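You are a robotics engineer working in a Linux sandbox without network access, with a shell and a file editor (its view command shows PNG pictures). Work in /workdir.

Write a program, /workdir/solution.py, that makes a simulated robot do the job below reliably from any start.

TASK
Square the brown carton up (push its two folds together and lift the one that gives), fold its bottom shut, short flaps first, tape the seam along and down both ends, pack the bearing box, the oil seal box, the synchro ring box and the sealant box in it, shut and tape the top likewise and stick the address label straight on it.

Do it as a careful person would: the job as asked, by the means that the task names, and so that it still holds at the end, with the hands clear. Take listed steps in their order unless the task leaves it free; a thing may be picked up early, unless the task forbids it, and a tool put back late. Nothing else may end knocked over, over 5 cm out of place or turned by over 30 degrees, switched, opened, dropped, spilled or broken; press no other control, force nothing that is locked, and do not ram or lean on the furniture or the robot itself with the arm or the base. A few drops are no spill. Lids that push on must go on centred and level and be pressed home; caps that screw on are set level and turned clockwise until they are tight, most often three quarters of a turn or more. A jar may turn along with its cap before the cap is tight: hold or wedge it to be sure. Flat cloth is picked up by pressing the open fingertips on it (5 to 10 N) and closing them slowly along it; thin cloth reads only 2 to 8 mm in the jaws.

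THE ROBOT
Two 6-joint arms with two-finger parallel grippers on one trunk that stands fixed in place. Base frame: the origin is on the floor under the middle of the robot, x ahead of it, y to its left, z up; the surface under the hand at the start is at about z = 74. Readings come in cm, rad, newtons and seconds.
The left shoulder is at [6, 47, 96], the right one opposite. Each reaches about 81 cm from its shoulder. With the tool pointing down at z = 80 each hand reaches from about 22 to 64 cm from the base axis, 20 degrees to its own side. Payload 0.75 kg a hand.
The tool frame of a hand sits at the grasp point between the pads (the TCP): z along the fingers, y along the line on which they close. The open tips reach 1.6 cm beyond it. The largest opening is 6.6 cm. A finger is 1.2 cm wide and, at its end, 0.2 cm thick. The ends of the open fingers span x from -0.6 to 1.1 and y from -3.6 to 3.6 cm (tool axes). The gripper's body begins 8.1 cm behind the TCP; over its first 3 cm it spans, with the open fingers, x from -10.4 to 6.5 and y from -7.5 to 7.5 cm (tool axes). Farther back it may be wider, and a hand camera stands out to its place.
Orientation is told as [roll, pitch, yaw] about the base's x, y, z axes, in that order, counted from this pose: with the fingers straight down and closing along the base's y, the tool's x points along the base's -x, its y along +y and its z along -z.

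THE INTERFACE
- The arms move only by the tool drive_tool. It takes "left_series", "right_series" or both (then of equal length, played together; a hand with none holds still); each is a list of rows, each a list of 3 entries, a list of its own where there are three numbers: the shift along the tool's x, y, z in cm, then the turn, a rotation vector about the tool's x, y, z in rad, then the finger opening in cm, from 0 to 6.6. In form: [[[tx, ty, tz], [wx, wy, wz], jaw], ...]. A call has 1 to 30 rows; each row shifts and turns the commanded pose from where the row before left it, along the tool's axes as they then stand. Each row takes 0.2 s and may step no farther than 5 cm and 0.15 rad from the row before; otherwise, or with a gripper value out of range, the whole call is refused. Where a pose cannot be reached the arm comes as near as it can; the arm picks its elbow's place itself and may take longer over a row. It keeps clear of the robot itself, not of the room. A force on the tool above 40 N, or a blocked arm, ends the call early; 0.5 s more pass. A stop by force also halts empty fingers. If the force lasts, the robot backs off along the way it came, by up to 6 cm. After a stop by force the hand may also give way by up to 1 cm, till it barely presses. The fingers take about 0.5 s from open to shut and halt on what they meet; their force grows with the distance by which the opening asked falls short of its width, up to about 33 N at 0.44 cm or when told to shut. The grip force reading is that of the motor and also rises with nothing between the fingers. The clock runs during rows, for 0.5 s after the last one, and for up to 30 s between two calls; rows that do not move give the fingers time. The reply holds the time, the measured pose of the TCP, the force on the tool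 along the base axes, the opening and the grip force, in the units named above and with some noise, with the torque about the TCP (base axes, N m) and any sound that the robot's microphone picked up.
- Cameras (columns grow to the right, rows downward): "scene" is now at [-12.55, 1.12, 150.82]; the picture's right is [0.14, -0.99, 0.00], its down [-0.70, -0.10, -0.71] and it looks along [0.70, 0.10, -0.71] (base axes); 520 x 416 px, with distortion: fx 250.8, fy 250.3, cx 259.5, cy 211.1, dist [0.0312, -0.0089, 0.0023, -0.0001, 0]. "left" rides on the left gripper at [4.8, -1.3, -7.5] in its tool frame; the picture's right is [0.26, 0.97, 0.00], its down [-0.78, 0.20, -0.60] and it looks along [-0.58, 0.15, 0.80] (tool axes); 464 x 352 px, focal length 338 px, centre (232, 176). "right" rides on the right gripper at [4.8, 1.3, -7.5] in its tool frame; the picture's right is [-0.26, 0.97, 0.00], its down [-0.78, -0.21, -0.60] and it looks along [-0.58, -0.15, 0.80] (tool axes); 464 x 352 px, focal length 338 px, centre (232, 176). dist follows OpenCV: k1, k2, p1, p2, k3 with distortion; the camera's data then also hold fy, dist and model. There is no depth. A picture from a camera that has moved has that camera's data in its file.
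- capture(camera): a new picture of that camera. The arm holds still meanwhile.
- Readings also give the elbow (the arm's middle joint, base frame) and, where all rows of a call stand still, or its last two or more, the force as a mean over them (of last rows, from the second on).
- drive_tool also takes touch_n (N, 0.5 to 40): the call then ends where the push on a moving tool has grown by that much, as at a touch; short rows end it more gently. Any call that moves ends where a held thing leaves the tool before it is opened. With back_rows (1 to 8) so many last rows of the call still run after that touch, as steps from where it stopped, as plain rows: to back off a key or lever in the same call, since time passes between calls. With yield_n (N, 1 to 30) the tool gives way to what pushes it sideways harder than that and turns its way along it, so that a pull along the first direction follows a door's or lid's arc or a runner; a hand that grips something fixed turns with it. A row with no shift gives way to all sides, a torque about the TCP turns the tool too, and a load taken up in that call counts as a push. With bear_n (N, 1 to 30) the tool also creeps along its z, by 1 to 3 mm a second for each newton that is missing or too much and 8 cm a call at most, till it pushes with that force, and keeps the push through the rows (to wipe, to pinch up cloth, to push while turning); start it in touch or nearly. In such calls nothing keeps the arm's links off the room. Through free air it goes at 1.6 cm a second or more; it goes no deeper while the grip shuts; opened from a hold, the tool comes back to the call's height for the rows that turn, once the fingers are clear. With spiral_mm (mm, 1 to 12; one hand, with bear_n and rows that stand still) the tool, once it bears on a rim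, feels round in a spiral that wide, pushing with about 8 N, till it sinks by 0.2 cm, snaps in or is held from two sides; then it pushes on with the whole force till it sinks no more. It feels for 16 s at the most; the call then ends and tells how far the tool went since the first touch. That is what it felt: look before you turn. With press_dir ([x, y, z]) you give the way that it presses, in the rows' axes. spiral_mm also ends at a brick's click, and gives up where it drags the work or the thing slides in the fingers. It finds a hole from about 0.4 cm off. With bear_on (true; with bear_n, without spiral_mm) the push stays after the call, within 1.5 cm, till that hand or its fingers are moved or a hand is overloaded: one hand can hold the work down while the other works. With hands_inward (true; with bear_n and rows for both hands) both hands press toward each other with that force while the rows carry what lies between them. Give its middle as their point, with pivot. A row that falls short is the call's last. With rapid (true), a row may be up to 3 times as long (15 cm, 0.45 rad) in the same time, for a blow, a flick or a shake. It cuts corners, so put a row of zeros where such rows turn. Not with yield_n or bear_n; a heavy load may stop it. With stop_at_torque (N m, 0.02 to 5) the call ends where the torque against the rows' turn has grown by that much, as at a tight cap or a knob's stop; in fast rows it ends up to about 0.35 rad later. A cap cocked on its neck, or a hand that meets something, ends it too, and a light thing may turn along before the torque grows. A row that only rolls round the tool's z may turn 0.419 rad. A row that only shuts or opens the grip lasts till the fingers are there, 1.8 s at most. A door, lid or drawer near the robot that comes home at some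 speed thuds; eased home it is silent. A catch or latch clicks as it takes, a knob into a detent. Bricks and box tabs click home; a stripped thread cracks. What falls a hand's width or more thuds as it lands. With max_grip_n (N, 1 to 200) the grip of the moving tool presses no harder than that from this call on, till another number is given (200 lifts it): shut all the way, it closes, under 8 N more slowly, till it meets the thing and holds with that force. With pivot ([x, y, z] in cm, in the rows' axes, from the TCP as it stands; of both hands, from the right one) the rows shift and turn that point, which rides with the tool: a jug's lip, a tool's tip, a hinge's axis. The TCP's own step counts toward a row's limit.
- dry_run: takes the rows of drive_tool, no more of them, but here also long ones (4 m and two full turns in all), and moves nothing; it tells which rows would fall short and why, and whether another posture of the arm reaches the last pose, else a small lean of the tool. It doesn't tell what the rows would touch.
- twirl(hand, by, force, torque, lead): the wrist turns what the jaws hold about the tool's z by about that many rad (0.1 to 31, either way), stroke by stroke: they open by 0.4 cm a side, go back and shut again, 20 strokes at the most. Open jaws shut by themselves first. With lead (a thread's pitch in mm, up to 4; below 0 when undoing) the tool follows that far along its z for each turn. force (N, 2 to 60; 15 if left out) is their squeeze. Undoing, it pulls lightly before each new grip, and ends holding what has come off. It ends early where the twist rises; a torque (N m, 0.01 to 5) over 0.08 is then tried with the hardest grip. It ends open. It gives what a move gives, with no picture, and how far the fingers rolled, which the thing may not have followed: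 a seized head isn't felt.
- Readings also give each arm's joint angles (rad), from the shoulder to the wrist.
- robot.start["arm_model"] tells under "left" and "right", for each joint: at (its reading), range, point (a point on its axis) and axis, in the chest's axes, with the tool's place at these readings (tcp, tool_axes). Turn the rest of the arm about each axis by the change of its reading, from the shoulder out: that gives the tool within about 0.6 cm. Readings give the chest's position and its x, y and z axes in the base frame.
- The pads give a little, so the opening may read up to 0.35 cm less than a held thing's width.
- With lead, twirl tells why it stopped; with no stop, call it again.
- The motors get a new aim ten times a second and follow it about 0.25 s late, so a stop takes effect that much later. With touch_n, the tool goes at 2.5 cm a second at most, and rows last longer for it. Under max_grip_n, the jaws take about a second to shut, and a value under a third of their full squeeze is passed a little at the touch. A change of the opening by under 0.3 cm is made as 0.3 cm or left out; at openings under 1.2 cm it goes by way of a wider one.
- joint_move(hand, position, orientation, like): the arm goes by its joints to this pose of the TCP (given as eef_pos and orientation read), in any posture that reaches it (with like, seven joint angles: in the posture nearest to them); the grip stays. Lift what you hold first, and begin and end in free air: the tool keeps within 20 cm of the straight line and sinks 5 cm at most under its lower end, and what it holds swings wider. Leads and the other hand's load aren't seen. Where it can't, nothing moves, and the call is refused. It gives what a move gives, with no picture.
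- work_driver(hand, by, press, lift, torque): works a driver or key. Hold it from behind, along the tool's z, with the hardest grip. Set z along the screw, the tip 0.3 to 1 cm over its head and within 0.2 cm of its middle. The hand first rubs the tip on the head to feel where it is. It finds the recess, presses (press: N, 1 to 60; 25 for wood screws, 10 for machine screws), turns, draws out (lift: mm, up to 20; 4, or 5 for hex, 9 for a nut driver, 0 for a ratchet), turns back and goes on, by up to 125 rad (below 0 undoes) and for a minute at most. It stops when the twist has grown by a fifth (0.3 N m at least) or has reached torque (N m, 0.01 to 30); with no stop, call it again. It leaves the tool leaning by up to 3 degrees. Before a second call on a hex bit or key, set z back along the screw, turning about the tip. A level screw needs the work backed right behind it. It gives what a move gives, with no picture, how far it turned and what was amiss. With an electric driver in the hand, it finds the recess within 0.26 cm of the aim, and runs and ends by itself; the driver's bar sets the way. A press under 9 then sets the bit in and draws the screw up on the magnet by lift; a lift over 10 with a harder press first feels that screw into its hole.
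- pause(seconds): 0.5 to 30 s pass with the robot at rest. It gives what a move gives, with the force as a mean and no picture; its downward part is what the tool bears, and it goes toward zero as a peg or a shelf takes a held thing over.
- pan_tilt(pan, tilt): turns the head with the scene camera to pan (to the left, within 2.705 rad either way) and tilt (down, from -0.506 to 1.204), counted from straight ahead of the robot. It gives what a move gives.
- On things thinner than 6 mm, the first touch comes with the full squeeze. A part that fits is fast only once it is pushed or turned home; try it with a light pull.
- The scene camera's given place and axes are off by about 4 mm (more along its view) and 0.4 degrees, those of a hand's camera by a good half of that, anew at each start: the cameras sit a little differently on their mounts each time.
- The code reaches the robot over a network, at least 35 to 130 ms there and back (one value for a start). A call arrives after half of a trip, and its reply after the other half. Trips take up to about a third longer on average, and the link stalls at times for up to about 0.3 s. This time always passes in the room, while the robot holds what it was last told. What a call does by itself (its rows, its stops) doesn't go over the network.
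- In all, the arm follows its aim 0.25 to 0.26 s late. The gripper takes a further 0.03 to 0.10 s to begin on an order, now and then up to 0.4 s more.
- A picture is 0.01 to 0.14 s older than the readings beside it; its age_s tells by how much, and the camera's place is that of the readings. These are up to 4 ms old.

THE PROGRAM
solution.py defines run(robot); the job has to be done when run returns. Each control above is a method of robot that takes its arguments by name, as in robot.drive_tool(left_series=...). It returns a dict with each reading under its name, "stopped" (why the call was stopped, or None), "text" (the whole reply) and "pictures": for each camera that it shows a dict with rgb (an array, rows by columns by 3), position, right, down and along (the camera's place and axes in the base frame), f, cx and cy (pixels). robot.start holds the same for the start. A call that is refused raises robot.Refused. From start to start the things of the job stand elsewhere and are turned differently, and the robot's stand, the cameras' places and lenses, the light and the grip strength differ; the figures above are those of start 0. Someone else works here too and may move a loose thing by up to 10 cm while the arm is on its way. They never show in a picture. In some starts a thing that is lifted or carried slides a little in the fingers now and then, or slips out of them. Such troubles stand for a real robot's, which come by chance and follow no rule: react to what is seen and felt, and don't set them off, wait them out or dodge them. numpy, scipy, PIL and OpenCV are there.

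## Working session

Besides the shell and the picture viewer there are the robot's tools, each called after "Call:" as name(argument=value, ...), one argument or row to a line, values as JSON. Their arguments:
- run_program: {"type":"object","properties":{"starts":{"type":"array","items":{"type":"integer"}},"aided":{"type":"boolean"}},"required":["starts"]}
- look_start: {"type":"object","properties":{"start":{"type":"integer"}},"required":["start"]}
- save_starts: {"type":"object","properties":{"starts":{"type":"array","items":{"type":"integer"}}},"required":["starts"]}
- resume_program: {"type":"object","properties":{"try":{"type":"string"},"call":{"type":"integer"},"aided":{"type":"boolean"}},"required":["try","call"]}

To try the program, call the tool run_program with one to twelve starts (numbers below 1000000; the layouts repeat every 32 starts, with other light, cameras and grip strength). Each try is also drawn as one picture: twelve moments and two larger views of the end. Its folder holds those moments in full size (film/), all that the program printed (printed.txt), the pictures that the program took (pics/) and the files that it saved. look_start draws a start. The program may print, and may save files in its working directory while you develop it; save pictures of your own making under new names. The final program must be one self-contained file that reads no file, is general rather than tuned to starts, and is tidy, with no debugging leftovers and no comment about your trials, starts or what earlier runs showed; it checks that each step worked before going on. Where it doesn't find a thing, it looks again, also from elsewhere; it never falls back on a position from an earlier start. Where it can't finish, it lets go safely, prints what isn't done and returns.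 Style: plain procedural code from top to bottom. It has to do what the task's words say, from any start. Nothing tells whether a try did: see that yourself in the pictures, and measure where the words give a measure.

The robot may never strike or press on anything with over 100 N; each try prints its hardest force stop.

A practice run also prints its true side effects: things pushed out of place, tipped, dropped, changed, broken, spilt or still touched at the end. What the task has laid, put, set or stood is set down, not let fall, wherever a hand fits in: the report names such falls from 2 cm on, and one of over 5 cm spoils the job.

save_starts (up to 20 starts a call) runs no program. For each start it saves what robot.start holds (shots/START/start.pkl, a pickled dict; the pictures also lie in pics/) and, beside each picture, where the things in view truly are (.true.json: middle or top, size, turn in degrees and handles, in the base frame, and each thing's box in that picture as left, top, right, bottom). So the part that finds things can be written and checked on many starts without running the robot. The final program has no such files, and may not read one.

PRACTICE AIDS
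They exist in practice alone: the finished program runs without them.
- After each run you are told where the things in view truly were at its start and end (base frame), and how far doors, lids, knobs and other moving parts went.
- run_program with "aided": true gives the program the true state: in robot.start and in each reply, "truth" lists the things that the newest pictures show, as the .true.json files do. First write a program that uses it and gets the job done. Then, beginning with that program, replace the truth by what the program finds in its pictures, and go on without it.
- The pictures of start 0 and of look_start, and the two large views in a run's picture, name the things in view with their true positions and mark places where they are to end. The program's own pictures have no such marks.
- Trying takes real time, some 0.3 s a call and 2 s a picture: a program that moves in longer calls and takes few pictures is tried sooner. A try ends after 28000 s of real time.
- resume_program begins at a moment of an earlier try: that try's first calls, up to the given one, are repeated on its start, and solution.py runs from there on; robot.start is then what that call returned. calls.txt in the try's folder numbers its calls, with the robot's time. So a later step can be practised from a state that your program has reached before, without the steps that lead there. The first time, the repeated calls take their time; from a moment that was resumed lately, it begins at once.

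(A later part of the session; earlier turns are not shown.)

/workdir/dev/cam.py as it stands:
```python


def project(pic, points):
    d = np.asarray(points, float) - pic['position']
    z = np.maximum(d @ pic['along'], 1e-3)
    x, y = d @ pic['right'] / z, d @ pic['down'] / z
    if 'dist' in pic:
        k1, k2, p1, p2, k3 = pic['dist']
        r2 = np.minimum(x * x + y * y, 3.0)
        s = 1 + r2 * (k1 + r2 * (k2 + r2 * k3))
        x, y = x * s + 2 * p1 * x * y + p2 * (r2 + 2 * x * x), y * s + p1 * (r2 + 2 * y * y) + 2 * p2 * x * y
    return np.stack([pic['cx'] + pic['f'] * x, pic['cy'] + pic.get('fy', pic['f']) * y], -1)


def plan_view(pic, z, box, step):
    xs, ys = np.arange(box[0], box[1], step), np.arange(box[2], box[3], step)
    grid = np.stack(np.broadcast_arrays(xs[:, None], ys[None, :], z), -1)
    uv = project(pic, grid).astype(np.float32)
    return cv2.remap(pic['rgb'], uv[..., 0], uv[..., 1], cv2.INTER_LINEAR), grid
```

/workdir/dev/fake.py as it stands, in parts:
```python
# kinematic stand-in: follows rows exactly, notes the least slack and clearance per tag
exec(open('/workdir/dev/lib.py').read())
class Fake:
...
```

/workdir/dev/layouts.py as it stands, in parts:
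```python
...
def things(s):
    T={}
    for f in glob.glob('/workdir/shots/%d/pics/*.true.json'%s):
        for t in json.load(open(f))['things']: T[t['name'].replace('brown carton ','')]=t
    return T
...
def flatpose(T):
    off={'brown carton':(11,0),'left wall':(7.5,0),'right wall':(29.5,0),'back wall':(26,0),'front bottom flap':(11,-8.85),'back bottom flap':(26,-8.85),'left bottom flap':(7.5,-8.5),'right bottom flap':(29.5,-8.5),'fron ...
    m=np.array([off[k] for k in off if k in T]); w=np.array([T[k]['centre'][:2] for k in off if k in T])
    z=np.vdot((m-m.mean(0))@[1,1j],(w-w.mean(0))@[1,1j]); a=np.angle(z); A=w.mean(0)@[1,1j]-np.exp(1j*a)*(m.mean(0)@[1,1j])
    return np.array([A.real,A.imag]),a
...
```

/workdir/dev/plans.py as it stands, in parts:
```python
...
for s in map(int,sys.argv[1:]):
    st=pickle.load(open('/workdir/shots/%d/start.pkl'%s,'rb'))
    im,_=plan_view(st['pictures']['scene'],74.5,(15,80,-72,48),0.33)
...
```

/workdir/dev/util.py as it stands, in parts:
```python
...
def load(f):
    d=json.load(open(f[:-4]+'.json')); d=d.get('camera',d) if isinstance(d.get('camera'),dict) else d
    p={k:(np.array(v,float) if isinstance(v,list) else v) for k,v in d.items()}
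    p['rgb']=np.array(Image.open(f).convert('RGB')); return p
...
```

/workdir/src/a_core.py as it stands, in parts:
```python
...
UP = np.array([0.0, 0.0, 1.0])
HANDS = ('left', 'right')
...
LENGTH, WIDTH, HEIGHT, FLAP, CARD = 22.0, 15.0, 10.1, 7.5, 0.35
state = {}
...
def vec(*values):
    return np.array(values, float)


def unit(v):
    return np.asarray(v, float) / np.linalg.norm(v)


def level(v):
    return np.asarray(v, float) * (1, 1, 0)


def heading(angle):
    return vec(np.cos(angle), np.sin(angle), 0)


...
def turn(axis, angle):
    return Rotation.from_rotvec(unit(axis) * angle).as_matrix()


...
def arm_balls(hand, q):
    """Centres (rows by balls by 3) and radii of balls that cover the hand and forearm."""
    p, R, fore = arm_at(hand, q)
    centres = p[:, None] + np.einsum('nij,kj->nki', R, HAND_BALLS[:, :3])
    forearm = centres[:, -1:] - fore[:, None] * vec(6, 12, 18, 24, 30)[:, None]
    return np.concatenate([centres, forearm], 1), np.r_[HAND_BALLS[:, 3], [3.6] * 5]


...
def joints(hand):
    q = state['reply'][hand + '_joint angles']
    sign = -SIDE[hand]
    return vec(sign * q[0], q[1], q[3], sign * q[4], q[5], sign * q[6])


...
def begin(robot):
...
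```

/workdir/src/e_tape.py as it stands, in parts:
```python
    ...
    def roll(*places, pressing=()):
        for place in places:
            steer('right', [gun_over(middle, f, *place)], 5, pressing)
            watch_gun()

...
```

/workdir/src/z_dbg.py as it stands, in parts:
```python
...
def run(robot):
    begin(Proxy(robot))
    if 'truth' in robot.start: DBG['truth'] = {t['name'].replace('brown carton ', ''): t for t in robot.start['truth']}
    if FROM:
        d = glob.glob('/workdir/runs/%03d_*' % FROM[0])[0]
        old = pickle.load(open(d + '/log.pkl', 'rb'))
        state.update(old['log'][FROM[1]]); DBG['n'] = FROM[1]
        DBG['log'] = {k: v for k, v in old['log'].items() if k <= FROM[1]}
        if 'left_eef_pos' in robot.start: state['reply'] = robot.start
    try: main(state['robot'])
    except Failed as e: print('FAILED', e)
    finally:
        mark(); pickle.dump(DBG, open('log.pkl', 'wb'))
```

View /workdir/pics/a.png

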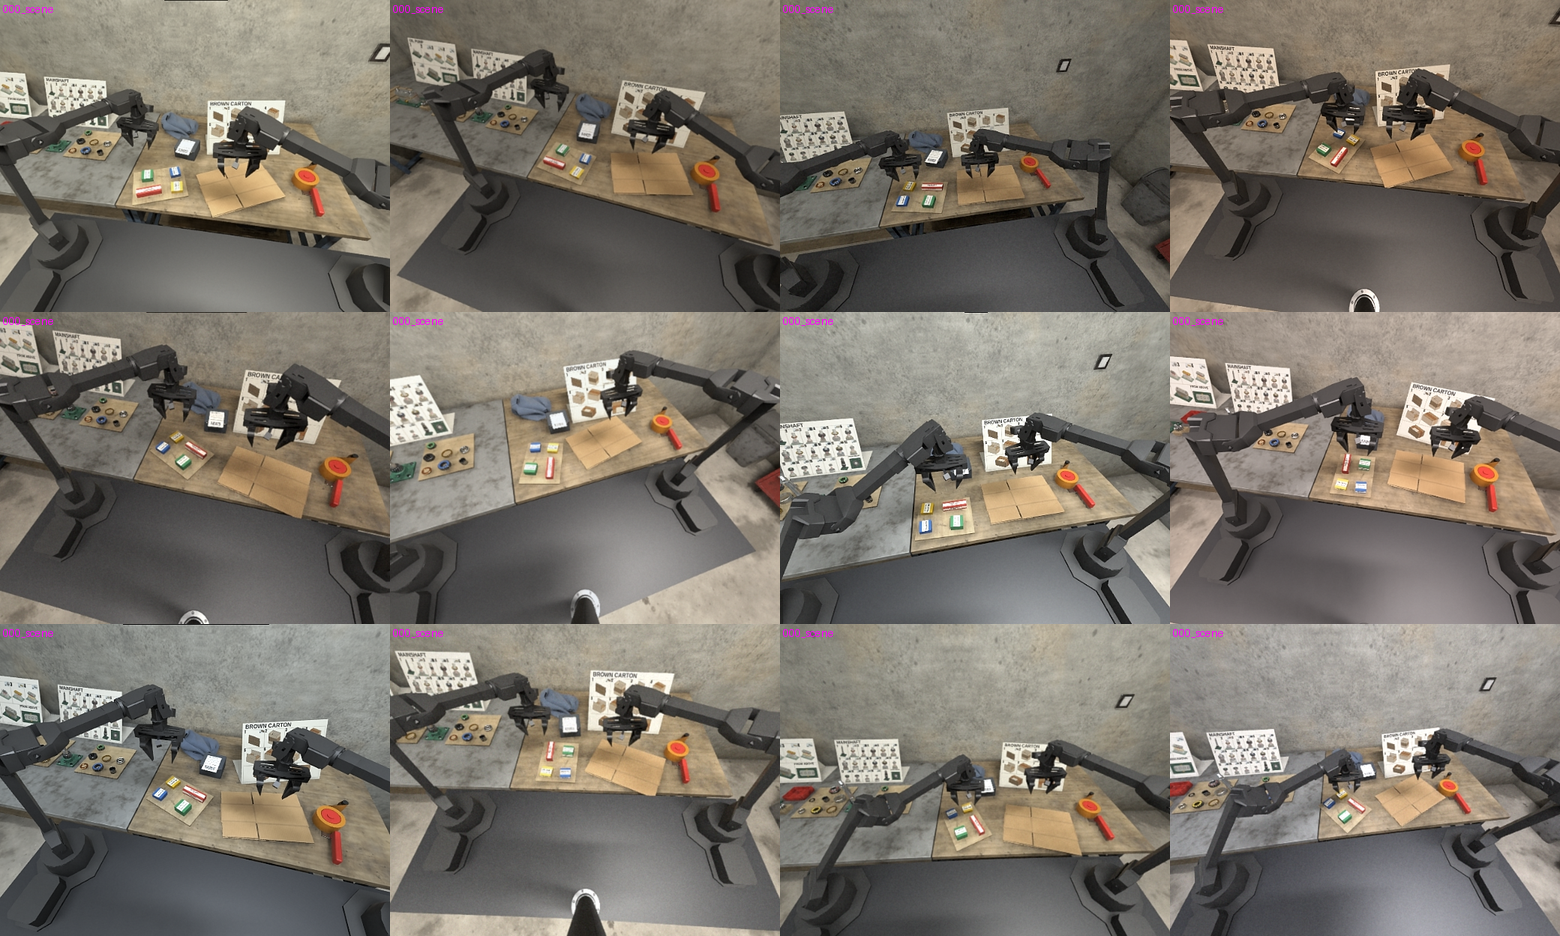

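```bash
cd /workdir
cat dev/mont.py dev/lib.py dev/layouts.py; cat > /tmp/v0.py <<'E'
import pickle,numpy as np,cv2,json
exec(open('dev/cam.py').read())
out=[]
for s in (0,5,17,9):
    d=pickle.load(open(f'shots/{s}/start.pkl','rb')); pic=d['pictures']['scene']
    T={t['name']:t for t in json.load(open(f'shots/{s}/pics/000_scene.true.json'))['things']}
    row=[]
    for n,h in (('red tape gun',60),('order board',50),('address label',30)):
        c=T[n]['centre'] if n in T else (45,-50,76)
        u,v=project(pic,c).astype(int); im=np.pad(pic['rgb'],((80,80),(80,80),(0,0)))[v+80-h:v+80+h,u+80-h:u+80+h]
        row.append(cv2.resize(im,(400,400),interpolation=cv2.INTER_CUBIC))
    out.append(np.vstack(row)); print(s,pic['position'],pic['f'],pic.keys())
cv2.imwrite('pics/a.png',np.hstack(out)[...,::-1])
print(T['red tape gun'] if 'red tape gun' in T else '', T.get('address label'), T.get('label feeder'))
E
python3 /tmp/v0.py
```

```text
import sys,glob
from PIL import Image,ImageDraw
# usage: mont.py cols scale files...   (hand pictures are turned upright with env ROT=1)
import os
cols=int(sys.argv[1]); sc=float(sys.argv[2]); fs=sys.argv[3:]
ims=[]
crop=os.environ.get('CROP')
for f in fs:
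    im=Image.open(f).convert('RGB')
    if os.environ.get('ROT') and ('left' in f or 'right' in f): im=im.rotate(180)
    if crop and ('scene' in f or 'film' in f): im=im.crop(tuple(map(int,crop.split(','))))
    s=sc*(float(os.environ.get('SS',1)) if ('scene' in f or 'film' in f) else 1)
    im=im.resize((int(im.width*s),int(im.height*s)),Image.LANCZOS)
    ImageDraw.Draw(im).text((3,3),os.path.basename(f)[:-4],fill=(255,0,255))
    ims.append(im)
w=max(i.width for i in ims);h=max(i.height for i in ims)
rows=(len(ims)+cols-1)//cols
W=Image.new('RGB',(w*min(cols,len(ims)),h*rows))
for k,im in enumerate(ims): W.paste(im,((k%cols)*w,(k//cols)*h))
W.save(os.environ.get('OUT','/workdir/pics/a.png')); print(W.size)
import glob
for f in sorted(glob.glob('/workdir/src/*.py')): exec(open(f).read())
import json,glob,numpy as np
def things(s):
    T={}
    for f in glob.glob('/workdir/shots/%d/pics/*.true.json'%s):
        for t in json.load(open(f))['things']: T[t['name'].replace('brown carton ','')]=t
    return T
def rect(c,yaw,sx,sy):
    a=np.radians(yaw); u=np.array([np.cos(a),np.sin(a)]); v=np.array([-u[1],u[0]])
    return np.array([c[:2]+i*sx/2*u+j*sy/2*v for i,j in ((-1,-1),(1,-1),(1,1),(-1,1))])

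def flatpose(T):
    off={'brown carton':(11,0),'left wall':(7.5,0),'right wall':(29.5,0),'back wall':(26,0),'front bottom flap':(11,-8.85),'back bottom flap':(26,-8.85),'left bottom flap':(7.5,-8.5),'right bottom flap':(29.5,-8.5),'front top flap':(11,8.85),'back top flap':(26,8.85),'left top flap':(7.5,8.5),'right top flap':(29.5,8.5)}
    m=np.array([off[k] for k in off if k in T]); w=np.array([T[k]['centre'][:2] for k in off if k in T])
    z=np.vdot((m-m.mean(0))@[1,1j],(w-w.mean(0))@[1,1j]); a=np.angle(z); A=w.mean(0)@[1,1j]-np.exp(1j*a)*(m.mean(0)@[1,1j])
    return np.array([A.real,A.imag]),a
if __name__=='__main__':
  for s in range(32):
    T=things(s); A,a=flatpose(T); u=np.array([np.cos(a),np.sin(a)])
    b=T.get('order board'); g=T.get('red tape gun')
    print(s,'A',A.round(),'yaw %.0f'%np.degrees(a),'dL %.0f'%np.hypot(*(A-[6,47])),'C',(A+37*u).round(),'B',b and (np.round(b['centre'][:2]),b['yaw']),'G',g and (np.round(g['centre'][:2]),g['yaw']),'lab',np.round(T.get('address label',{}).get('centre',[0,0])[:2]))
0 [-12.55   1.12 150.82] 250.8 dict_keys(['position', 'right', 'down', 'along', 'f', 'cx', 'cy', 'fy', 'dist', 'model', 'age_s', 'rgb'])
5 [-13.76   1.6  149.27] 254.1 dict_keys(['position', 'right', 'down', 'along', 'f', 'cx', 'cy', 'fy', 'dist', 'model', 'age_s', 'rgb'])
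17 [-12.83   1.75 150.55] 267.9 dict_keys(['position', 'right', 'down', 'along', 'f', 'cx', 'cy', 'fy', 'dist', 'model', 'age_s', 'rgb'])
9 [-12.51  -1.5  151.02] 244.1 dict_keys(['position', 'right', 'down', 'along', 'f', 'cx', 'cy', 'fy', 'dist', 'model', 'age_s', 'rgb'])
 {'name': 'address label', 'centre': [63.4, -7.0, 81.5], 'size': [7.6, 11.4, 0.0], 'yaw': -90.0, 'tilt': 0, 'foot_top_z': [81.4, 81.6], 'box': [232, 209, 251, 218]} None
```

View /workdir/pics/a.png

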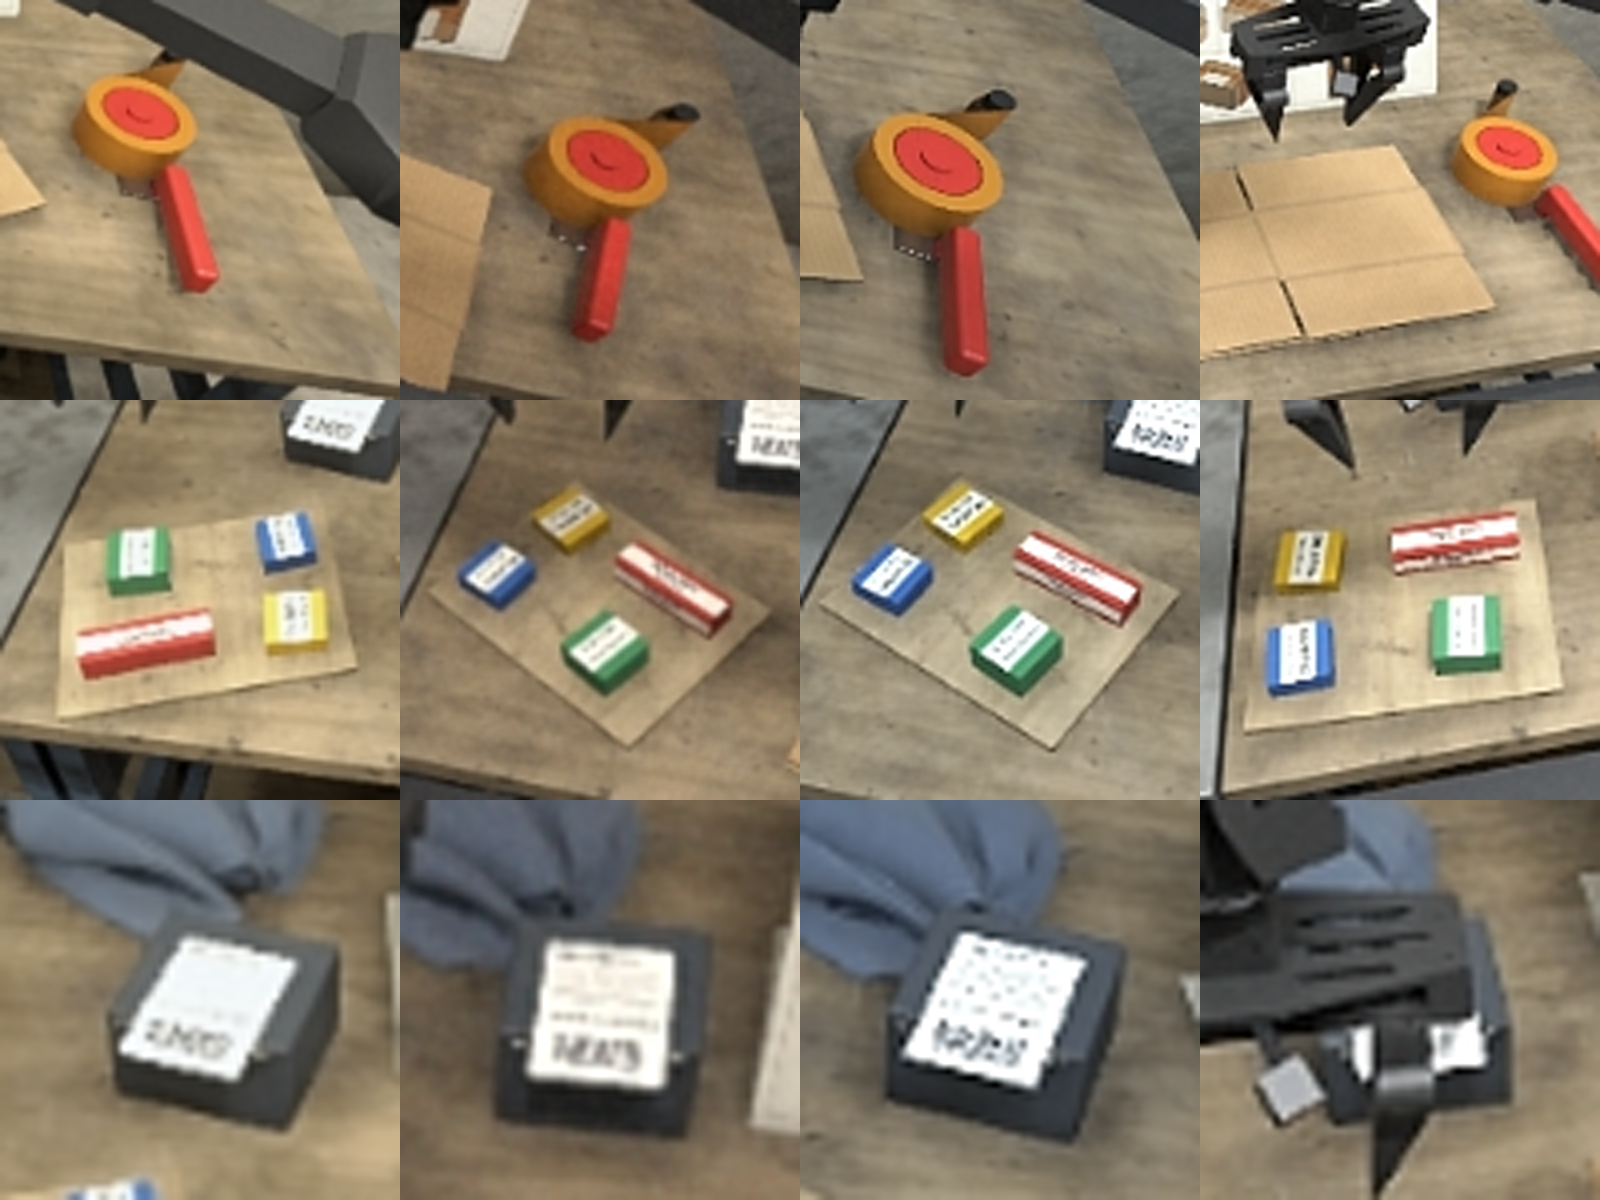

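```bash
cd /workdir; ls runs/0{75,77,79,80,81}_start15/pics/*.png | xargs -n1 basename | tr '\n' ' '; for r in 075 077 079 080; do echo; echo $r $(ls runs/${r}_start15/pics/*.png | xargs -n1 basename | sed 's/.png//' | tr '\n' ' '); done; P=runs/080_start15/pics; python3 dev/mont.py 3 1.1 $(ls $P/*right.png | head -3) $(ls runs/081_start15/pics/*right.png | head -2)  runs/081_start15/pics/161_scene.png
```

```text
120_scene.png 139_scene.png 155_right.png 156_scene.png 204_scene.png 208_scene.png 212_scene.png 224_scene.png 140_scene.png 156_right.png 157_scene.png 205_scene.png 209_scene.png 213_scene.png 225_scene.png 226_scene.png 262_scene.png 282_scene.png 141_scene.png 157_right.png 158_scene.png 206_scene.png 210_scene.png 214_scene.png 226_scene.png 267_scene.png 287_scene.png 288_scene.png 315_scene.png 330_scene.png 342_scene.png 368_scene.png 382_scene.png 395_scene.png 421_scene.png 434_scene.png 448_scene.png 473_scene.png 487_scene.png 498_scene.png 508_scene.png 530_scene.png 543_scene.png 559_scene.png 573_right.png 574_scene.png 619_scene.png 623_scene.png 627_scene.png 633_scene.png 141_scene.png 159_right.png 160_scene.png 210_scene.png 222_scene.png 266_scene.png 286_scene.png 287_scene.png 309_scene.png 321_scene.png 331_scene.png 352_scene.png 363_scene.png 374_scene.png 393_scene.png 404_scene.png 415_scene.png 434_scene.png 445_scene.png 456_scene.png 466_scene.png 488_scene.png 501_scene.png 517_scene.png 533_right.png 534_scene.png 580_scene.png 591_scene.png 594_scene.png 603_scene.png 605_scene.png 609_scene.png 610_left.png 614_scene.png 618_scene.png 619_left.png 622_scene.png 623_left.png 625_scene.png 645_scene.png 141_scene.png 160_right.png 161_scene.png 212_scene.png 224_scene.png 227_right.png 237_scene.png 239_scene.png 243_scene.png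 249_scene.png 255_scene.png 258_scene.png 260_scene.png 262_scene.png 264_scene.png 265_left.png 267_scene.png 283_scene.png 
075 120_scene 139_scene 155_right 156_scene 204_scene 208_scene 212_scene 224_scene

077 140_scene 156_right 157_scene 205_scene 209_scene 213_scene 225_scene 226_scene 262_scene 282_scene

079 141_scene 157_right 158_scene 206_scene 210_scene 214_scene 226_scene 267_scene 287_scene 288_scene 315_scene 330_scene 342_scene 368_scene 382_scene 395_scene 421_scene 434_scene 448_scene 473_scene 487_scene 498_scene 508_scene 530_scene 543_scene 559_scene 573_right 574_scene 619_scene 623_scene 627_scene 633_scene

080 141_scene 159_right 160_scene 210_scene 222_scene 266_scene 286_scene 287_scene 309_scene 321_scene 331_scene 352_scene 363_scene 374_scene 393_scene 404_scene 415_scene 434_scene 445_scene 456_scene 466_scene 488_scene 501_scene 517_scene 533_right 534_scene 580_scene 591_scene 594_scene 603_scene 605_scene 609_scene 610_left 614_scene 618_scene 619_left 622_scene 623_left 625_scene 645_scene
(1716, 914)
```

View /workdir/pics/a.png

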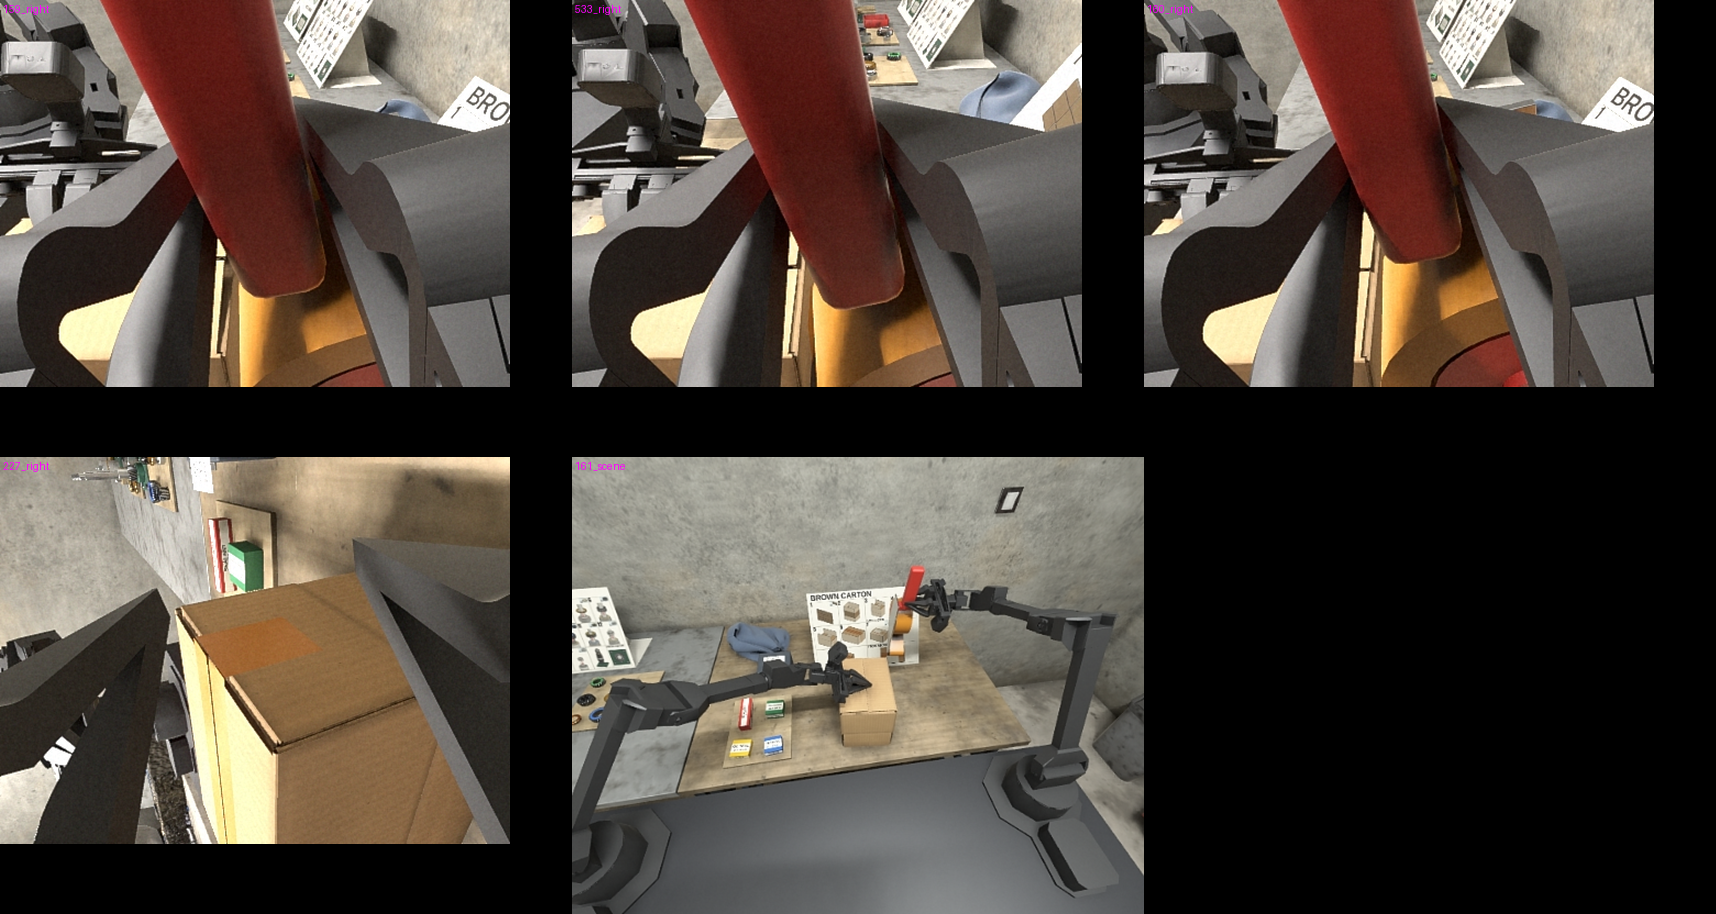

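```bash
cd /workdir; cat > /tmp/v1.py <<'E'
import pickle,numpy as np,cv2,json,sys
sys.path.insert(0,'dev'); from layouts import *
exec(open('dev/cam.py').read())
np.set_printoptions(precision=2,suppress=True,linewidth=200)
S={}
for s in range(32):
    d=pickle.load(open(f'shots/{s}/start.pkl','rb')); T=things(s)
    for cam,pic in d['pictures'].items():
        hsv=cv2.cvtColor(pic['rgb'].astype(np.float32)/255,cv2.COLOR_RGB2HSV)
        hsv[...,0]=(hsv[...,0]+30)%360-30
        Tc={t['name']:t for t in json.load(open(f'shots/{s}/pics/000_{cam}.true.json'))['things']}
        for n,rng in (('bearing box',(190,260)),('oil seal box',(30,80)),('synchro ring box',(90,180)),('sealant box',(-30,20)),('red tape gun',(15,50)),('red tape gun ',(-30,15)),('brown carton back wall',(-30,330)),('order board',(15,50))):
            if n.strip() in Tc:
                l,t,r,b=Tc[n.strip()]['box']; p=hsv[max(t,0):b,max(l,0):r].reshape(-1,3); p=p[(p[:,0]>rng[0])&(p[:,0]<rng[1])&(p[:,2]>.15)]
                if len(p)>40:
                    if 'box' in n or 'gun' in n: p=p[p[:,1]>=np.percentile(p[:,1],80)]
                    S.setdefault((n,cam=='scene'),[]).append(np.median(p,0))
for k,v in sorted(S.items()):
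    v=np.array(v); print(k,len(v),'H',np.percentile(v[:,0],[0,10,50,90,100]).round(),'S',np.percentile(v[:,1],[0,10,50,90,100]),'V',np.percentile(v[:,2],[0,50,100]))
for s in (0,5,9):
    T=things(s); print({k:v for k,v in T.items() if k in ('red tape gun','label feeder','bearing box','order board')})
E
python3 /tmp/v1.py; cat runs/081_start15/pics/161_scene.json; sed -n 1,3p runs/081_start15/calls.txt; python3 - <<'E'
import pickle
D=pickle.load(open('/workdir/runs/081_start15/log.pkl','rb'))
for c in D['calls']:
    if c[1]=='capture': print(c[0],c[4].keys(), c[4]['clock']); break
print([(c[1],c[4]['clock']) for c in D['calls'][48:56]])
E
```

```text
{"position": [-12.9, -1.19, 150.3], "right": [-0.1504, -0.9886, 0.0], "down": [-0.7426, 0.1129, -0.6602], "along": [0.6527, -0.0993, -0.7511], "f": 244.6, "cx": 259.5, "cy": 211.1, "fy": 244.2, "dist": [0.0312, -0.0089, 0.0023, -0.0001, 0], "model": "radial", "age_s": 0.112}1 1.7 s joint_move
2 4.0 s joint_move
3 5.2 s pan_tiltTraceback (most recent call last):
  File "/tmp/v1.py", line 14, in <module>
    l,t,r,b=Tc[n.strip()]['box']; p=hsv[max(t,0):b,max(l,0):r].reshape(-1,3); p=p[(p[:,0]>rng[0])&(p[:,0]<rng[1])&(p[:,2]>.15)]
            ~~~~~~~~~~~~~^^^^^^^
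KeyError: 'box'
Traceback (most recent call last):
  File "<stdin>", line 4, in <module>
KeyError: 'clock'
```

```bash
cd /workdir; sed -i "s/if n.strip() in Tc:/if 'box' in Tc.get(n.strip(),{}):/" /tmp/v1.py; python3 /tmp/v1.py; python3 - <<'E'
import pickle
D=pickle.load(open('/workdir/runs/081_start15/log.pkl','rb'))
for c in D['calls']:
    if c[1]=='capture': print(c[0],c[4].keys(), c[4]['text'][:300]); break
E
sed -n 155,163p runs/081_start15/calls.txt
```

```text
('bearing box', False) 28 H [214. 216. 218. 219. 219.] S [0.52 0.53 0.6  0.65 0.69] V [0.46 0.68 1.  ]
('bearing box', True) 32 H [215. 216. 218. 220. 221.] S [0.4  0.44 0.5  0.57 0.63] V [0.29 0.62 0.83]
('brown carton back wall', False) 32 H [25. 30. 33. 35. 47.] S [0.29 0.38 0.44 0.47 0.56] V [0.53 0.68 0.95]
('brown carton back wall', True) 32 H [30. 31. 33. 35. 36.] S [0.36 0.39 0.43 0.48 0.5 ] V [0.57 0.71 0.87]
('oil seal box', False) 32 H [38. 42. 45. 54. 60.] S [0.47 0.63 0.74 0.81 0.84] V [0.34 0.81 1.  ]
('oil seal box', True) 32 H [39. 41. 45. 50. 53.] S [0.45 0.5  0.62 0.74 0.76] V [0.39 0.74 0.98]
('order board', False) 55 H [28. 32. 35. 38. 47.] S [0.22 0.24 0.31 0.36 0.4 ] V [0.3  0.61 0.89]
('order board', True) 31 H [31. 32. 35. 39. 41.] S [0.22 0.26 0.31 0.37 0.39] V [0.52 0.64 0.78]
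('red tape gun', False) 3 H [30. 30. 30. 31. 32.] S [0.76 0.76 0.77 0.81 0.82] V [0.25 0.55 0.63]
('red tape gun', True) 3 H [29. 29. 29. 30. 30.] S [0.69 0.7  0.75 0.77 0.77] V [0.53 0.66 0.68]
('red tape gun ', False) 2 H [3. 3. 4. 5. 5.] S [0.7  0.7  0.71 0.72 0.72] V [0.87 0.93 0.99]
('red tape gun ', True) 3 H [6. 6. 6. 7. 7.] S [0.75 0.76 0.76 0.77 0.77] V [0.54 0.64 0.69]
('sealant box', False) 31 H [3. 4. 5. 6. 8.] S [0.6  0.63 0.69 0.72 0.78] V [0.4  0.76 0.93]
('sealant box', True) 32 H [ 5.  7.  8. 11. 13.] S [0.51 0.54 0.65 0.73 0.79] V [0.44 0.55 0.74]
('synchro ring box', False) 31 H [123. 128. 137. 144. 147.] S [0.39 0.4  0.43 0.47 0.48] V [0.32 0.6  0.78]
('synchro ring box', True) 32 H [ 97. 105. 130. 139. 143.] S [0.29 0.34 0.39 0.44 0.46] V [0.21 0.44 0.75]
{'bearing box': {'name': 'bearing box', 'centre': [50.3, 20.5, 76.0], 'size': [5.2, 5.2, 2.2], 'yaw': 23.0, 'tilt': 0, 'foot_top_z': [74.9, 77.1], 'box': [49, 44, 130, 104]}, 'order board': {'name': 'order board', 'centre': [43.0, 26.9, 74.4], 'size': [20.0, 26.0, 0.9], 'yaw': 19.0, 'tilt': 0, 'foot_top_z': [74.0, 74.9], 'box': [12, 0, 311, 124]}, 'label feeder': {'name': 'label feeder', 'centre': [67.3, 16.8, 77.7], 'size': [12.0, 11.8, 7.5], 'yaw': -101.0, 'tilt': 0, 'foot_top_z': [74.0, 81.5], 'box': [27, 172, 126, 285]}}
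{'bearing box': {'name': 'bearing box', 'centre': [43.5, 31.0, 76.0], 'size': [5.2, 5.2, 2.2], 'yaw': 156.0, 'tilt': 0, 'foot_top_z': [74.9, 77.1], 'box': [275, 55, 344, 124]}, 'order board': {'name': 'order board', 'centre': [43.7, 21.2, 74.4], 'size': [20.0, 26.0, 0.9], 'yaw': 152.0, 'tilt': 0, 'foot_top_z': [74.0, 74.9], 'box': [73, 0, 368, 182]}}
{'bearing box': {'name': 'bearing box', 'centre': [33.2, 12.7, 76.0], 'size': [5.2, 5.2, 2.2], 'yaw': -178.0, 'tilt': 0, 'foot_top_z': [74.9, 77.1], 'box': [296, 47, 359, 105]}, 'order board': {'name': 'order board', 'centre': [37.6, 4.0, 74.4], 'size': [20.0, 26.0, 0.9], 'yaw': 178.0, 'tilt': 0, 'foot_top_z': [74.0, 74.9], 'box': [126, 0, 379, 183]}}
108 dict_keys(['stopped', 'text', 'taken', 'truth']) taken
155 214.3 s drive_tool
156 215.3 s drive_tool
157 216.3 s drive_tool
158 217.7 s drive_tool
159 219.2 s drive_tool
160 220.4 s drive_tool
161 221.4 s drive_tool
162 222.4 s drive_tool
163 223.2 s drive_tool
```

```bash
cd /workdir; mkdir -p old; cp -r src old/src_ctx8; mv src/b_truth.py old/; cat > src/b_see.py <<'E'


# ---------------------------------------------------------------- pictures
# Things are found by fitting models of them, made of flat four-cornered faces, to the edges in a picture.

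# Lowest and highest hue in degrees, and least saturation
COLOURS = {'red': (-15, 17, 0.5), 'orange': (20, 42, 0.64), 'yellow': (39, 70, 0.52), 'green': (85, 170, 0.27),
           'blue': (200, 240, 0.42)}


def project(picture, points):
    d = (np.asarray(points) - picture['position']) @ np.array([picture[k] for k in ('right', 'down', 'along')]).T
    x, y = d[..., 0] / np.maximum(d[..., 2], 0.1), d[..., 1] / np.maximum(d[..., 2], 0.1)
    if 'dist' in picture:
        k1, k2, p1, p2, k3 = picture['dist']
        r2 = np.minimum(x * x + y * y, 3.0)
        s = 1 + r2 * (k1 + r2 * (k2 + r2 * k3))
        x, y = x * s + 2 * p1 * x * y + p2 * (r2 + 2 * x * x), y * s + p1 * (r2 + 2 * y * y) + 2 * p2 * x * y
    return np.stack([picture['cx'] + picture['f'] * x, picture['cy'] + picture.get('fy', picture['f']) * y], -1)


def pixels_per_cm(picture, point):
    return picture['f'] / max(1.0, (point - picture['position']) @ picture['along'])


def sample(image, pixels):
    rows = pixels.astype(np.float32).reshape(-1, pixels.shape[-2], 2)
    return cv2.remap(image, rows, None, cv2.INTER_LINEAR).reshape(pixels.shape[:-1] + image.shape[2:])


def look(camera='scene'):
    """A new picture, with its colours and its edges. An edge is a vector at twice the angle of its normal."""
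    picture = dict(state['robot'].capture(camera=camera)['pictures'][camera])
    rgb = picture['rgb'].astype(np.float32)
    picture['hsv'] = cv2.cvtColor(cv2.GaussianBlur(rgb, (0, 0), 0.7) / 255, cv2.COLOR_RGB2HSV)
    shades = cv2.transform(np.log(rgb + 12), np.float32([[0.33, 0.33, 0.33], [2, -2, 0], [1, 0.5, -1.5]]))
    shades = cv2.GaussianBlur(shades, (0, 0), 0.8)
    gx, gy = (cv2.Sobel(shades, -1, a, 1 - a, scale=1 / 8) for a in (1, 0))
    edges = np.dstack([(gx * gx - gy * gy).sum(2), 2 * (gx * gy).sum(2)])
    strength = np.hypot(edges[..., 0], edges[..., 1])
    edges /= (cv2.dilate(strength, np.ones((3, 3))) + 3 * np.median(strength[::3, ::3]))[..., None]
    picture['clear'] = np.ones(rgb.shape[:2], np.float32)
    if camera == 'scene':
        for hand in HANDS:
            centres, radii = arm_balls(hand, joints(hand))
            for centre, radius in zip(centres[0], radii):
                pixel = tuple(int(a) for a in np.clip(project(picture, centre), -999, 999))
                cv2.circle(picture['clear'], pixel, int(radius * pixels_per_cm(picture, centre) + 0.5), 0, -1)
        dark = (picture['hsv'][..., 1] < 0.2) & (picture['hsv'][..., 2] < 0.6)
        picture['clear'][cv2.dilate(dark.astype(np.uint8), np.ones((5, 5))) == 0] = 1
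    picture['edges'] = {0: edges * picture['clear'][..., None]}
    return picture


def coloured(picture, colour):
    low, high, saturation = COLOURS[colour]
    hsv = picture['hsv']
    return (((hsv[..., 0] - low) % 360 < high - low) & (hsv[..., 1] > saturation) & (hsv[..., 2] > 0.12)).astype(np.uint8)


def whitish(picture):
    hsv = picture['hsv']
    return ((hsv[..., 1] < 0.25) & (hsv[..., 2] > 0.85 * np.percentile(hsv[::2, ::2, 2], 99))).astype(np.uint8)


def cuboid(middle, size):
    """The six faces of an upright box."""
    square = vec((-1, -1), (1, -1), (1, 1), (-1, 1))
    faces = [np.roll(np.c_[square, [side] * 4], axis, 1) for axis in range(3) for side in (-1, 1)]
    return np.asarray(middle) + np.array(faces) * np.asarray(size) / 2


def outline(faces, eye, step=1.0):
    """Points along the edges of faces that an eye sees, each with the piece of edge that it stands for."""
    starts, sides = faces.reshape(-1, 3), (np.roll(faces, -1, 1) - faces).reshape(-1, 3)
    _, once = np.unique(np.round(2 * starts + sides, 1) + 0.0, axis=0, return_index=True)
    starts, sides = starts[once], sides[once]
    counts = np.ceil(np.linalg.norm(sides, axis=1) / step).astype(int)
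    index = np.repeat(np.arange(len(sides)), counts)
    pieces = sides[index] / counts[index, None]
    points = starts[index] + pieces * (np.arange(len(index)) - (np.cumsum(counts) - counts)[index] + 0.5)[:, None]
    rays = (eye - points) / np.linalg.norm(eye - points, axis=1, keepdims=True)
    a, b = faces[:, 1] - faces[:, 0], faces[:, 3] - faces[:, 0]
    into_face = np.linalg.inv(np.stack([a, b, np.cross(a, b)], 2))
    origin = (points - faces[:, :1]) @ into_face.transpose(0, 2, 1)
    way = rays @ into_face.transpose(0, 2, 1)
    distance = -origin[..., 2] / np.where(np.abs(way[..., 2]) < 1e-9, 1e-9, way[..., 2])
    hit = origin[..., :2] + distance[..., None] * way[..., :2]
    seen = ~((distance > 0.2) & (np.abs(hit - 0.5).max(2) < 0.5)).any(0)
    return points[seen], pieces[seen]


def agreement(picture, points, pieces, blur=0, shifts=np.zeros((1, 3))):
    """For each shift of an outline, how many pixels of it lie on edges; also how many pixels of it are in view."""
    blur = round(2 * blur) / 2 if blur > 0.6 else 0
    if blur not in picture['edges']:
        picture['edges'][blur] = cv2.GaussianBlur(picture['edges'][0], (0, 0), blur)
    pixels = project(picture, points)
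    dx, dy = (project(picture, points + pieces) - pixels).T
    length = np.hypot(dx, dy) + 1e-6
    wanted = np.stack([dy * dy - dx * dx, -2 * dx * dy], 1) / length[:, None]
    found = sample(picture['edges'][blur], project(picture, points + shifts[:, None]))
    return found.reshape(len(shifts), -1) @ wanted.ravel(), length @ sample(picture['clear'], pixels) + 1e-6


def fit_place(picture, model, middle, yaw, reach, swing, step=1.0):
    """Slide and turn a model, up to reach and swing from a guess, to where it fits the edges best.
    model(eye) gives its outline in its own axes. Returns the middle, the yaw and the share of outline found."""
    def search(middle, yaws, reach, step):
        steps = np.arange(-round(reach / step), round(reach / step) + 1) * step
        shifts = np.stack(np.meshgrid(steps, steps, [0.0]), -1).reshape(-1, 3)
        found = []
        for i, angle in enumerate(yaws):
            Q = turn(UP, angle)
            if i == 0 or step == first_step:
                points, pieces = model((picture['position'] - middle) @ Q)
            every = 2 if len(shifts) > 100 else 1
            on_edges, in_view = agreement(picture, middle + points[::every] @ Q.T, pieces[::every] @ Q.T,
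                                          0.6 * step * pixels_per_cm(picture, middle), shifts)
            found.append((on_edges.max() / in_view, middle + shifts[on_edges.argmax()], angle))
        return sorted(found, key=lambda entry: -entry[0])

    first_step = step
    radius = np.linalg.norm(level(model(picture['position'] - middle)[0]), axis=1).max()
    count = np.ceil(swing * radius / (1.5 * step))
    results = []
    for share, middle, yaw in search(middle, yaw + np.linspace(-swing, swing, int(2 * count + 1)), reach, step)[:3]:
        for step in first_step * vec(0.45, 0.25, 0.1):
            share, middle, yaw = search(middle, yaw + vec(0, -1.6, 1.6) * step / radius, 2 * step, step)[0]
        results.append((middle, yaw, share))
    return max(results, key=lambda result: result[2])


def fit_silhouette(picture, rim, corners, guess, spread):
    """The parameters for which the hull of corners(parameters) passes through the rim pixels, and by how many
    pixels it misses them. Spread tells how far each parameter is likely to be from the guess."""
    def misses(parameters):
        pixels = project(picture, corners(parameters))
        hull = pixels[cv2.convexHull(pixels.astype(np.float32), returnPoints=False)[:, 0]]
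        sides = np.roll(hull, -1, 0) - hull
        normals = sides[:, ::-1] * (1, -1) / (np.linalg.norm(sides, axis=1, keepdims=True) + 1e-9)
        return np.r_[(rim @ normals.T - (hull * normals).sum(1)).max(1), 3 * (parameters - guess) / spread]

    parameters = guess
    for loss, scale in (('soft_l1', 5.0), ('cauchy', 1.5)):
        fit = optimize.least_squares(misses, parameters, loss=loss, f_scale=scale, x_scale=spread, max_nfev=15, ftol=1e-3)
        parameters = fit.x
    return parameters, np.median(np.abs(fit.fun))


def patches(picture, mask, z, size, region, count=3):
    """The middles of the fullest squares of a size in a mask, seen on a level plane within a region (x, y, reach)."""
    steps = np.arange(-region[2], region[2], 0.4)
    grid = np.stack(np.broadcast_arrays(region[0] + steps[:, None], region[1] + steps, z), -1)
    filled = ndimage.gaussian_filter(sample(mask.astype(np.float32), project(picture, grid)), size / 0.4 / 3)
    peaks = (filled == ndimage.maximum_filter(filled, int(size / 0.4))) & (filled > 0.05)
    return grid[peaks][np.argsort(-filled[peaks])[:count]]


def share_in(picture, mask, points):
    """The share of points, of those in view, that fall in a mask."""
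    pixels = project(picture, points).reshape(-1, 2)
    clear = sample(picture['clear'], pixels)
    return sample(mask.astype(np.float32), pixels) @ clear / (clear.sum() + 1e-6)


# ---------------------------------------------------------------- seeing the carton
# The carton's shape is its wall angle and the fold angles of its four upper flaps. 'lower' is that of the others.

FLAP_NAMES = ('right', 'far', 'left', 'near')
LYING = np.array([[1.0, 0, 0], [0, 0, -1], [0, 1, 0]])
ON_END = np.array([[0.0, 0, -1], [0, 1, 0], [1, 0, 0]])


def carton_faces(shape, attitude):
    """The walls and flaps, resting on the table, around the point of the table under the middle of the walls."""
    a, b = (LENGTH + CARD) * heading(0), WIDTH * heading(shape['walls']) + vec(0, CARD, 0)
    corners = np.array([-a - b, a - b, a + b, b - a]) / 2
    faces = []
    for i, name in enumerate(FLAP_NAMES):
        p, q = corners[i], corners[(i + 1) % 4]
        along, height = unit(q - p), HEIGHT / 2 - CARD * (i % 2)
        faces.append([p - height * UP, q - height * UP, q + height * UP, p + height * UP])
        for end, angle in ((1, shape[name]), (-1, shape['lower'])):
            hinge = np.array([p + 0.3 * along, q - 0.3 * along]) + end * height * UP
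            width = FLAP * (end * np.cos(angle) * UP + np.sin(angle) * vec(-along[1], along[0], 0))
            faces.append([hinge[0], hinge[1], hinge[1] + width, hinge[0] + width])
    faces = np.array(faces) @ attitude.T
    return faces + (CARD / 2 - faces[..., 2].min()) * UP


def fit_carton(picture, shape, ranges, attitude, middle, yaw, reach, swing):
    """Fit the carton's place, and those angles of its shape that have ranges (in degrees) to be sought in."""
    def merit(trial):
        faces = middle + carton_faces(trial, attitude) @ turn(UP, yaw).T
        on_edges, in_view = agreement(picture, *outline(faces, picture['position'], 1.5))
        return on_edges[0] - 0.2 * in_view

    for step in (1.0, 0.5):
        faces = carton_faces(shape, attitude)
        middle, yaw, share = fit_place(picture, lambda eye: outline(faces, eye, 1.5), middle, yaw, reach, swing, step)
        for name, (low, high) in ranges.items():
            angles = np.radians(np.arange(low, high + 1, 3.0)) if step == 1 else shape[name] + np.radians(vec(-3, -1.5, 0, 1.5, 3))
            shape = max((dict(shape, **{name: angle}) for angle in angles), key=merit)
        reach, swing = 1.0, 0.04
    return middle, yaw, shape, share
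E
cat > dev/vis.py <<'E'
exec(open('/workdir/dev/lib.py').read())
import json,time,sys
sys.path.insert(0,'/workdir/dev'); from layouts import things, flatpose
class Still:
    def __init__(s,pics): s.pics=pics
    def capture(s,camera): return {'pictures':s.pics}
    def pan_tilt(s,**k): return state['reply']
def shot(s):
    d=pickle.load(open('/workdir/shots/%d/start.pkl'%s,'rb')); r=Still(d['pictures']); r.start=d; begin(r); return things(s)
LOGS={}
def frames(run):
    """(number, camera, truth) for every capture of a run; sets the state up for look()"""
    d=glob.glob('/workdir/runs/%s*'%run)[0]; D=pickle.load(open(d+'/log.pkl','rb')); reply=None
    files=sorted(f for f in glob.glob(d+'/pics/*.png') if '/000_' not in f); caps=[c for c in D['calls'] if c[1]=='capture']
    k=0
    for n,name,aim,args,out in D['calls']:
        if 'left_eef_pos' in out: reply=out
        if name=='capture':
            f=files[k]; k+=1; assert args['camera'] in f,(f,n)
            if reply is None: continue
            pic=json.load(open(f[:-3]+'json')); pic={a:np.array(b) if isinstance(b,list) else b for a,b in pic.items()}; pic['rgb']=cv2.imread(f)[...,::-1].copy()
            r=Still({args['camera']:pic}); r.start=reply; begin(r)
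            if n in D['log']: state.update({a:b for a,b in D['log'][n].items() if a not in('reply',)})
            yield n,args['camera'],{t['name'].replace('brown carton ',''):t for t in out.get('truth',[])}
def draw(pic,pts,centre,h=60,size=400,text=''):
    u,v=project(pic,centre).astype(int); im=np.pad(pic['rgb'],((300,300),(300,300),(0,0)))[v+300-h:v+300+h,u+300-h:u+300+h]
    im=cv2.resize(im,(size,size),interpolation=cv2.INTER_CUBIC); k=size/2/h
    for p in (project(pic,pts).reshape(-1,2)-(u-h,v-h)+.5)*k: cv2.circle(im,(int(p[0]),int(p[1])),1,(0,255,255),-1)
    cv2.putText(im,text,(3,14),0,.45,(255,0,255),1); return im
def sheet(ims,cols=4,out='/workdir/pics/a.png'):
    ims=list(ims)+[ims[0]*0]*(-len(ims)%cols)
    cv2.imwrite(out,np.vstack([np.hstack(ims[i:i+cols]) for i in range(0,len(ims),cols)])[...,::-1])
E
cat > /tmp/v2.py <<'E'
exec(open('/workdir/dev/vis.py').read())
ims=[];E=[]
for s in range(32):
    T=shot(s); t=time.process_time(); pic=look(); t1=time.process_time()
    shape=dict(walls=.035,lower=0,right=0,far=0,left=0,near=0)
    m,yaw,shape,sh=fit_carton(pic,shape,{},LYING,vec(44,-24,74),-1.5,18,0.7)
    A,a=flatpose(T); mt=A+18.5*heading(a)[:2]
    E.append(np.r_[m[:2]-mt,np.degrees(yaw-a)])
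    print(s,mt.round(),E[-1],'%.2f'%sh,'%.2f %.2f'%(t1-t,time.process_time()-t1))
    if s<8: ims.append(draw(pic,outline(m+carton_faces(shape,LYING)@turn(UP,yaw).T,pic['position'])[0],m,80,text=str(s)))
E=np.array(E); print(np.median(E,0),E.std(0)); sheet(ims)
E
OMP_NUM_THREADS=1 python3 /tmp/v2.py
```

```text
0 [ 47. -12.] [ 0.05 -0.64 -0.54] 0.43 0.06 0.81
1 [ 44. -14.] [ 0.33 -0.26 -0.11] 0.47 0.05 0.69
2 [ 46. -18.] [-0.48 -0.02  0.4 ] 0.41 0.04 0.63
3 [ 40. -17.] [-0.09  0.64  1.4 ] 0.42 0.03 0.70
4 [ 45. -18.] [ 0.57  0.22 -0.66] 0.40 0.04 0.71
5 [ 38. -20.] [-0.13  0.49 -0.52] 0.41 0.04 0.70
6 [ 46. -33.] [-0.46 -0.6  -0.65] 0.41 0.03 0.71
7 [ 33. -13.] [ 0.23 -0.1   0.7 ] 0.46 0.03 0.69
8 [ 42. -12.] [ 0.24  0.06 -0.49] 0.43 0.04 0.69
9 [ 42. -35.] [-0.05 -0.4  -0.01] 0.45 0.03 0.71
10 [ 47. -15.] [-0.42 -1.01 -0.38] 0.42 0.04 0.70
11 [38. -6.] [ 0.53 -0.32 -0.59] 0.44 0.03 0.79
12 [ 47. -22.] [-0.2   0.64  0.06] 0.46 0.05 0.68
13 [ 42. -16.] [ 0.43 -0.24 -0.5 ] 0.40 0.04 0.68
14 [ 42. -19.] [0.51 0.59 0.45] 0.39 0.04 0.65
15 [ 42. -10.] [-0.44  0.55  0.25] 0.49 0.03 0.65
16 [ 40. -15.] [0.12 0.15 0.46] 0.46 0.03 0.60
17 [ 44. -17.] [ 0.31  0.59 -0.68] 0.41 0.03 0.58
18 [ 39. -27.] [0.19 0.2  0.22] 0.45 0.04 0.56
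19 [ 36. -21.] [ 1.08 -0.44  0.63] 0.43 0.03 0.55
20 [ 39. -19.] [ 1.14 -0.33 -0.2 ] 0.39 0.03 0.50
21 [ 43. -19.] [ 1.66 -0.66  0.27] 0.36 0.03 0.71
22 [ 45. -15.] [0.96 0.38 0.15] 0.40 0.04 0.51
23 [ 39. -37.] [-0.22  0.1   0.15] 0.45 0.03 0.67
24 [ 42. -17.] [ 0.52  0.27 -0.7 ] 0.46 0.03 0.51
25 [ 40. -16.] [ 0.03 -0.   -0.24] 0.42 0.03 0.52
26 [ 38. -34.] [ 0.82 -0.01 -0.25] 0.44 0.03 0.57
27 [ 43. -20.] [ 0.02 -0.39  0.31] 0.43 0.03 0.51
28 [ 44. -36.] [-0.06 -0.61 -0.12] 0.39 0.03 0.52
29 [ 45. -16.] [ 0.8  -0.07 -0.63] 0.42 0.03 0.51
30 [ 44. -16.] [ 0.9  -0.55 -0.35] 0.45 0.03 0.53
31 [ 45. -15.] [ 0.43 -0.34 -0.41] 0.47 0.03 0.57
[ 0.24 -0.05 -0.16] [0.51 0.44 0.49]
```

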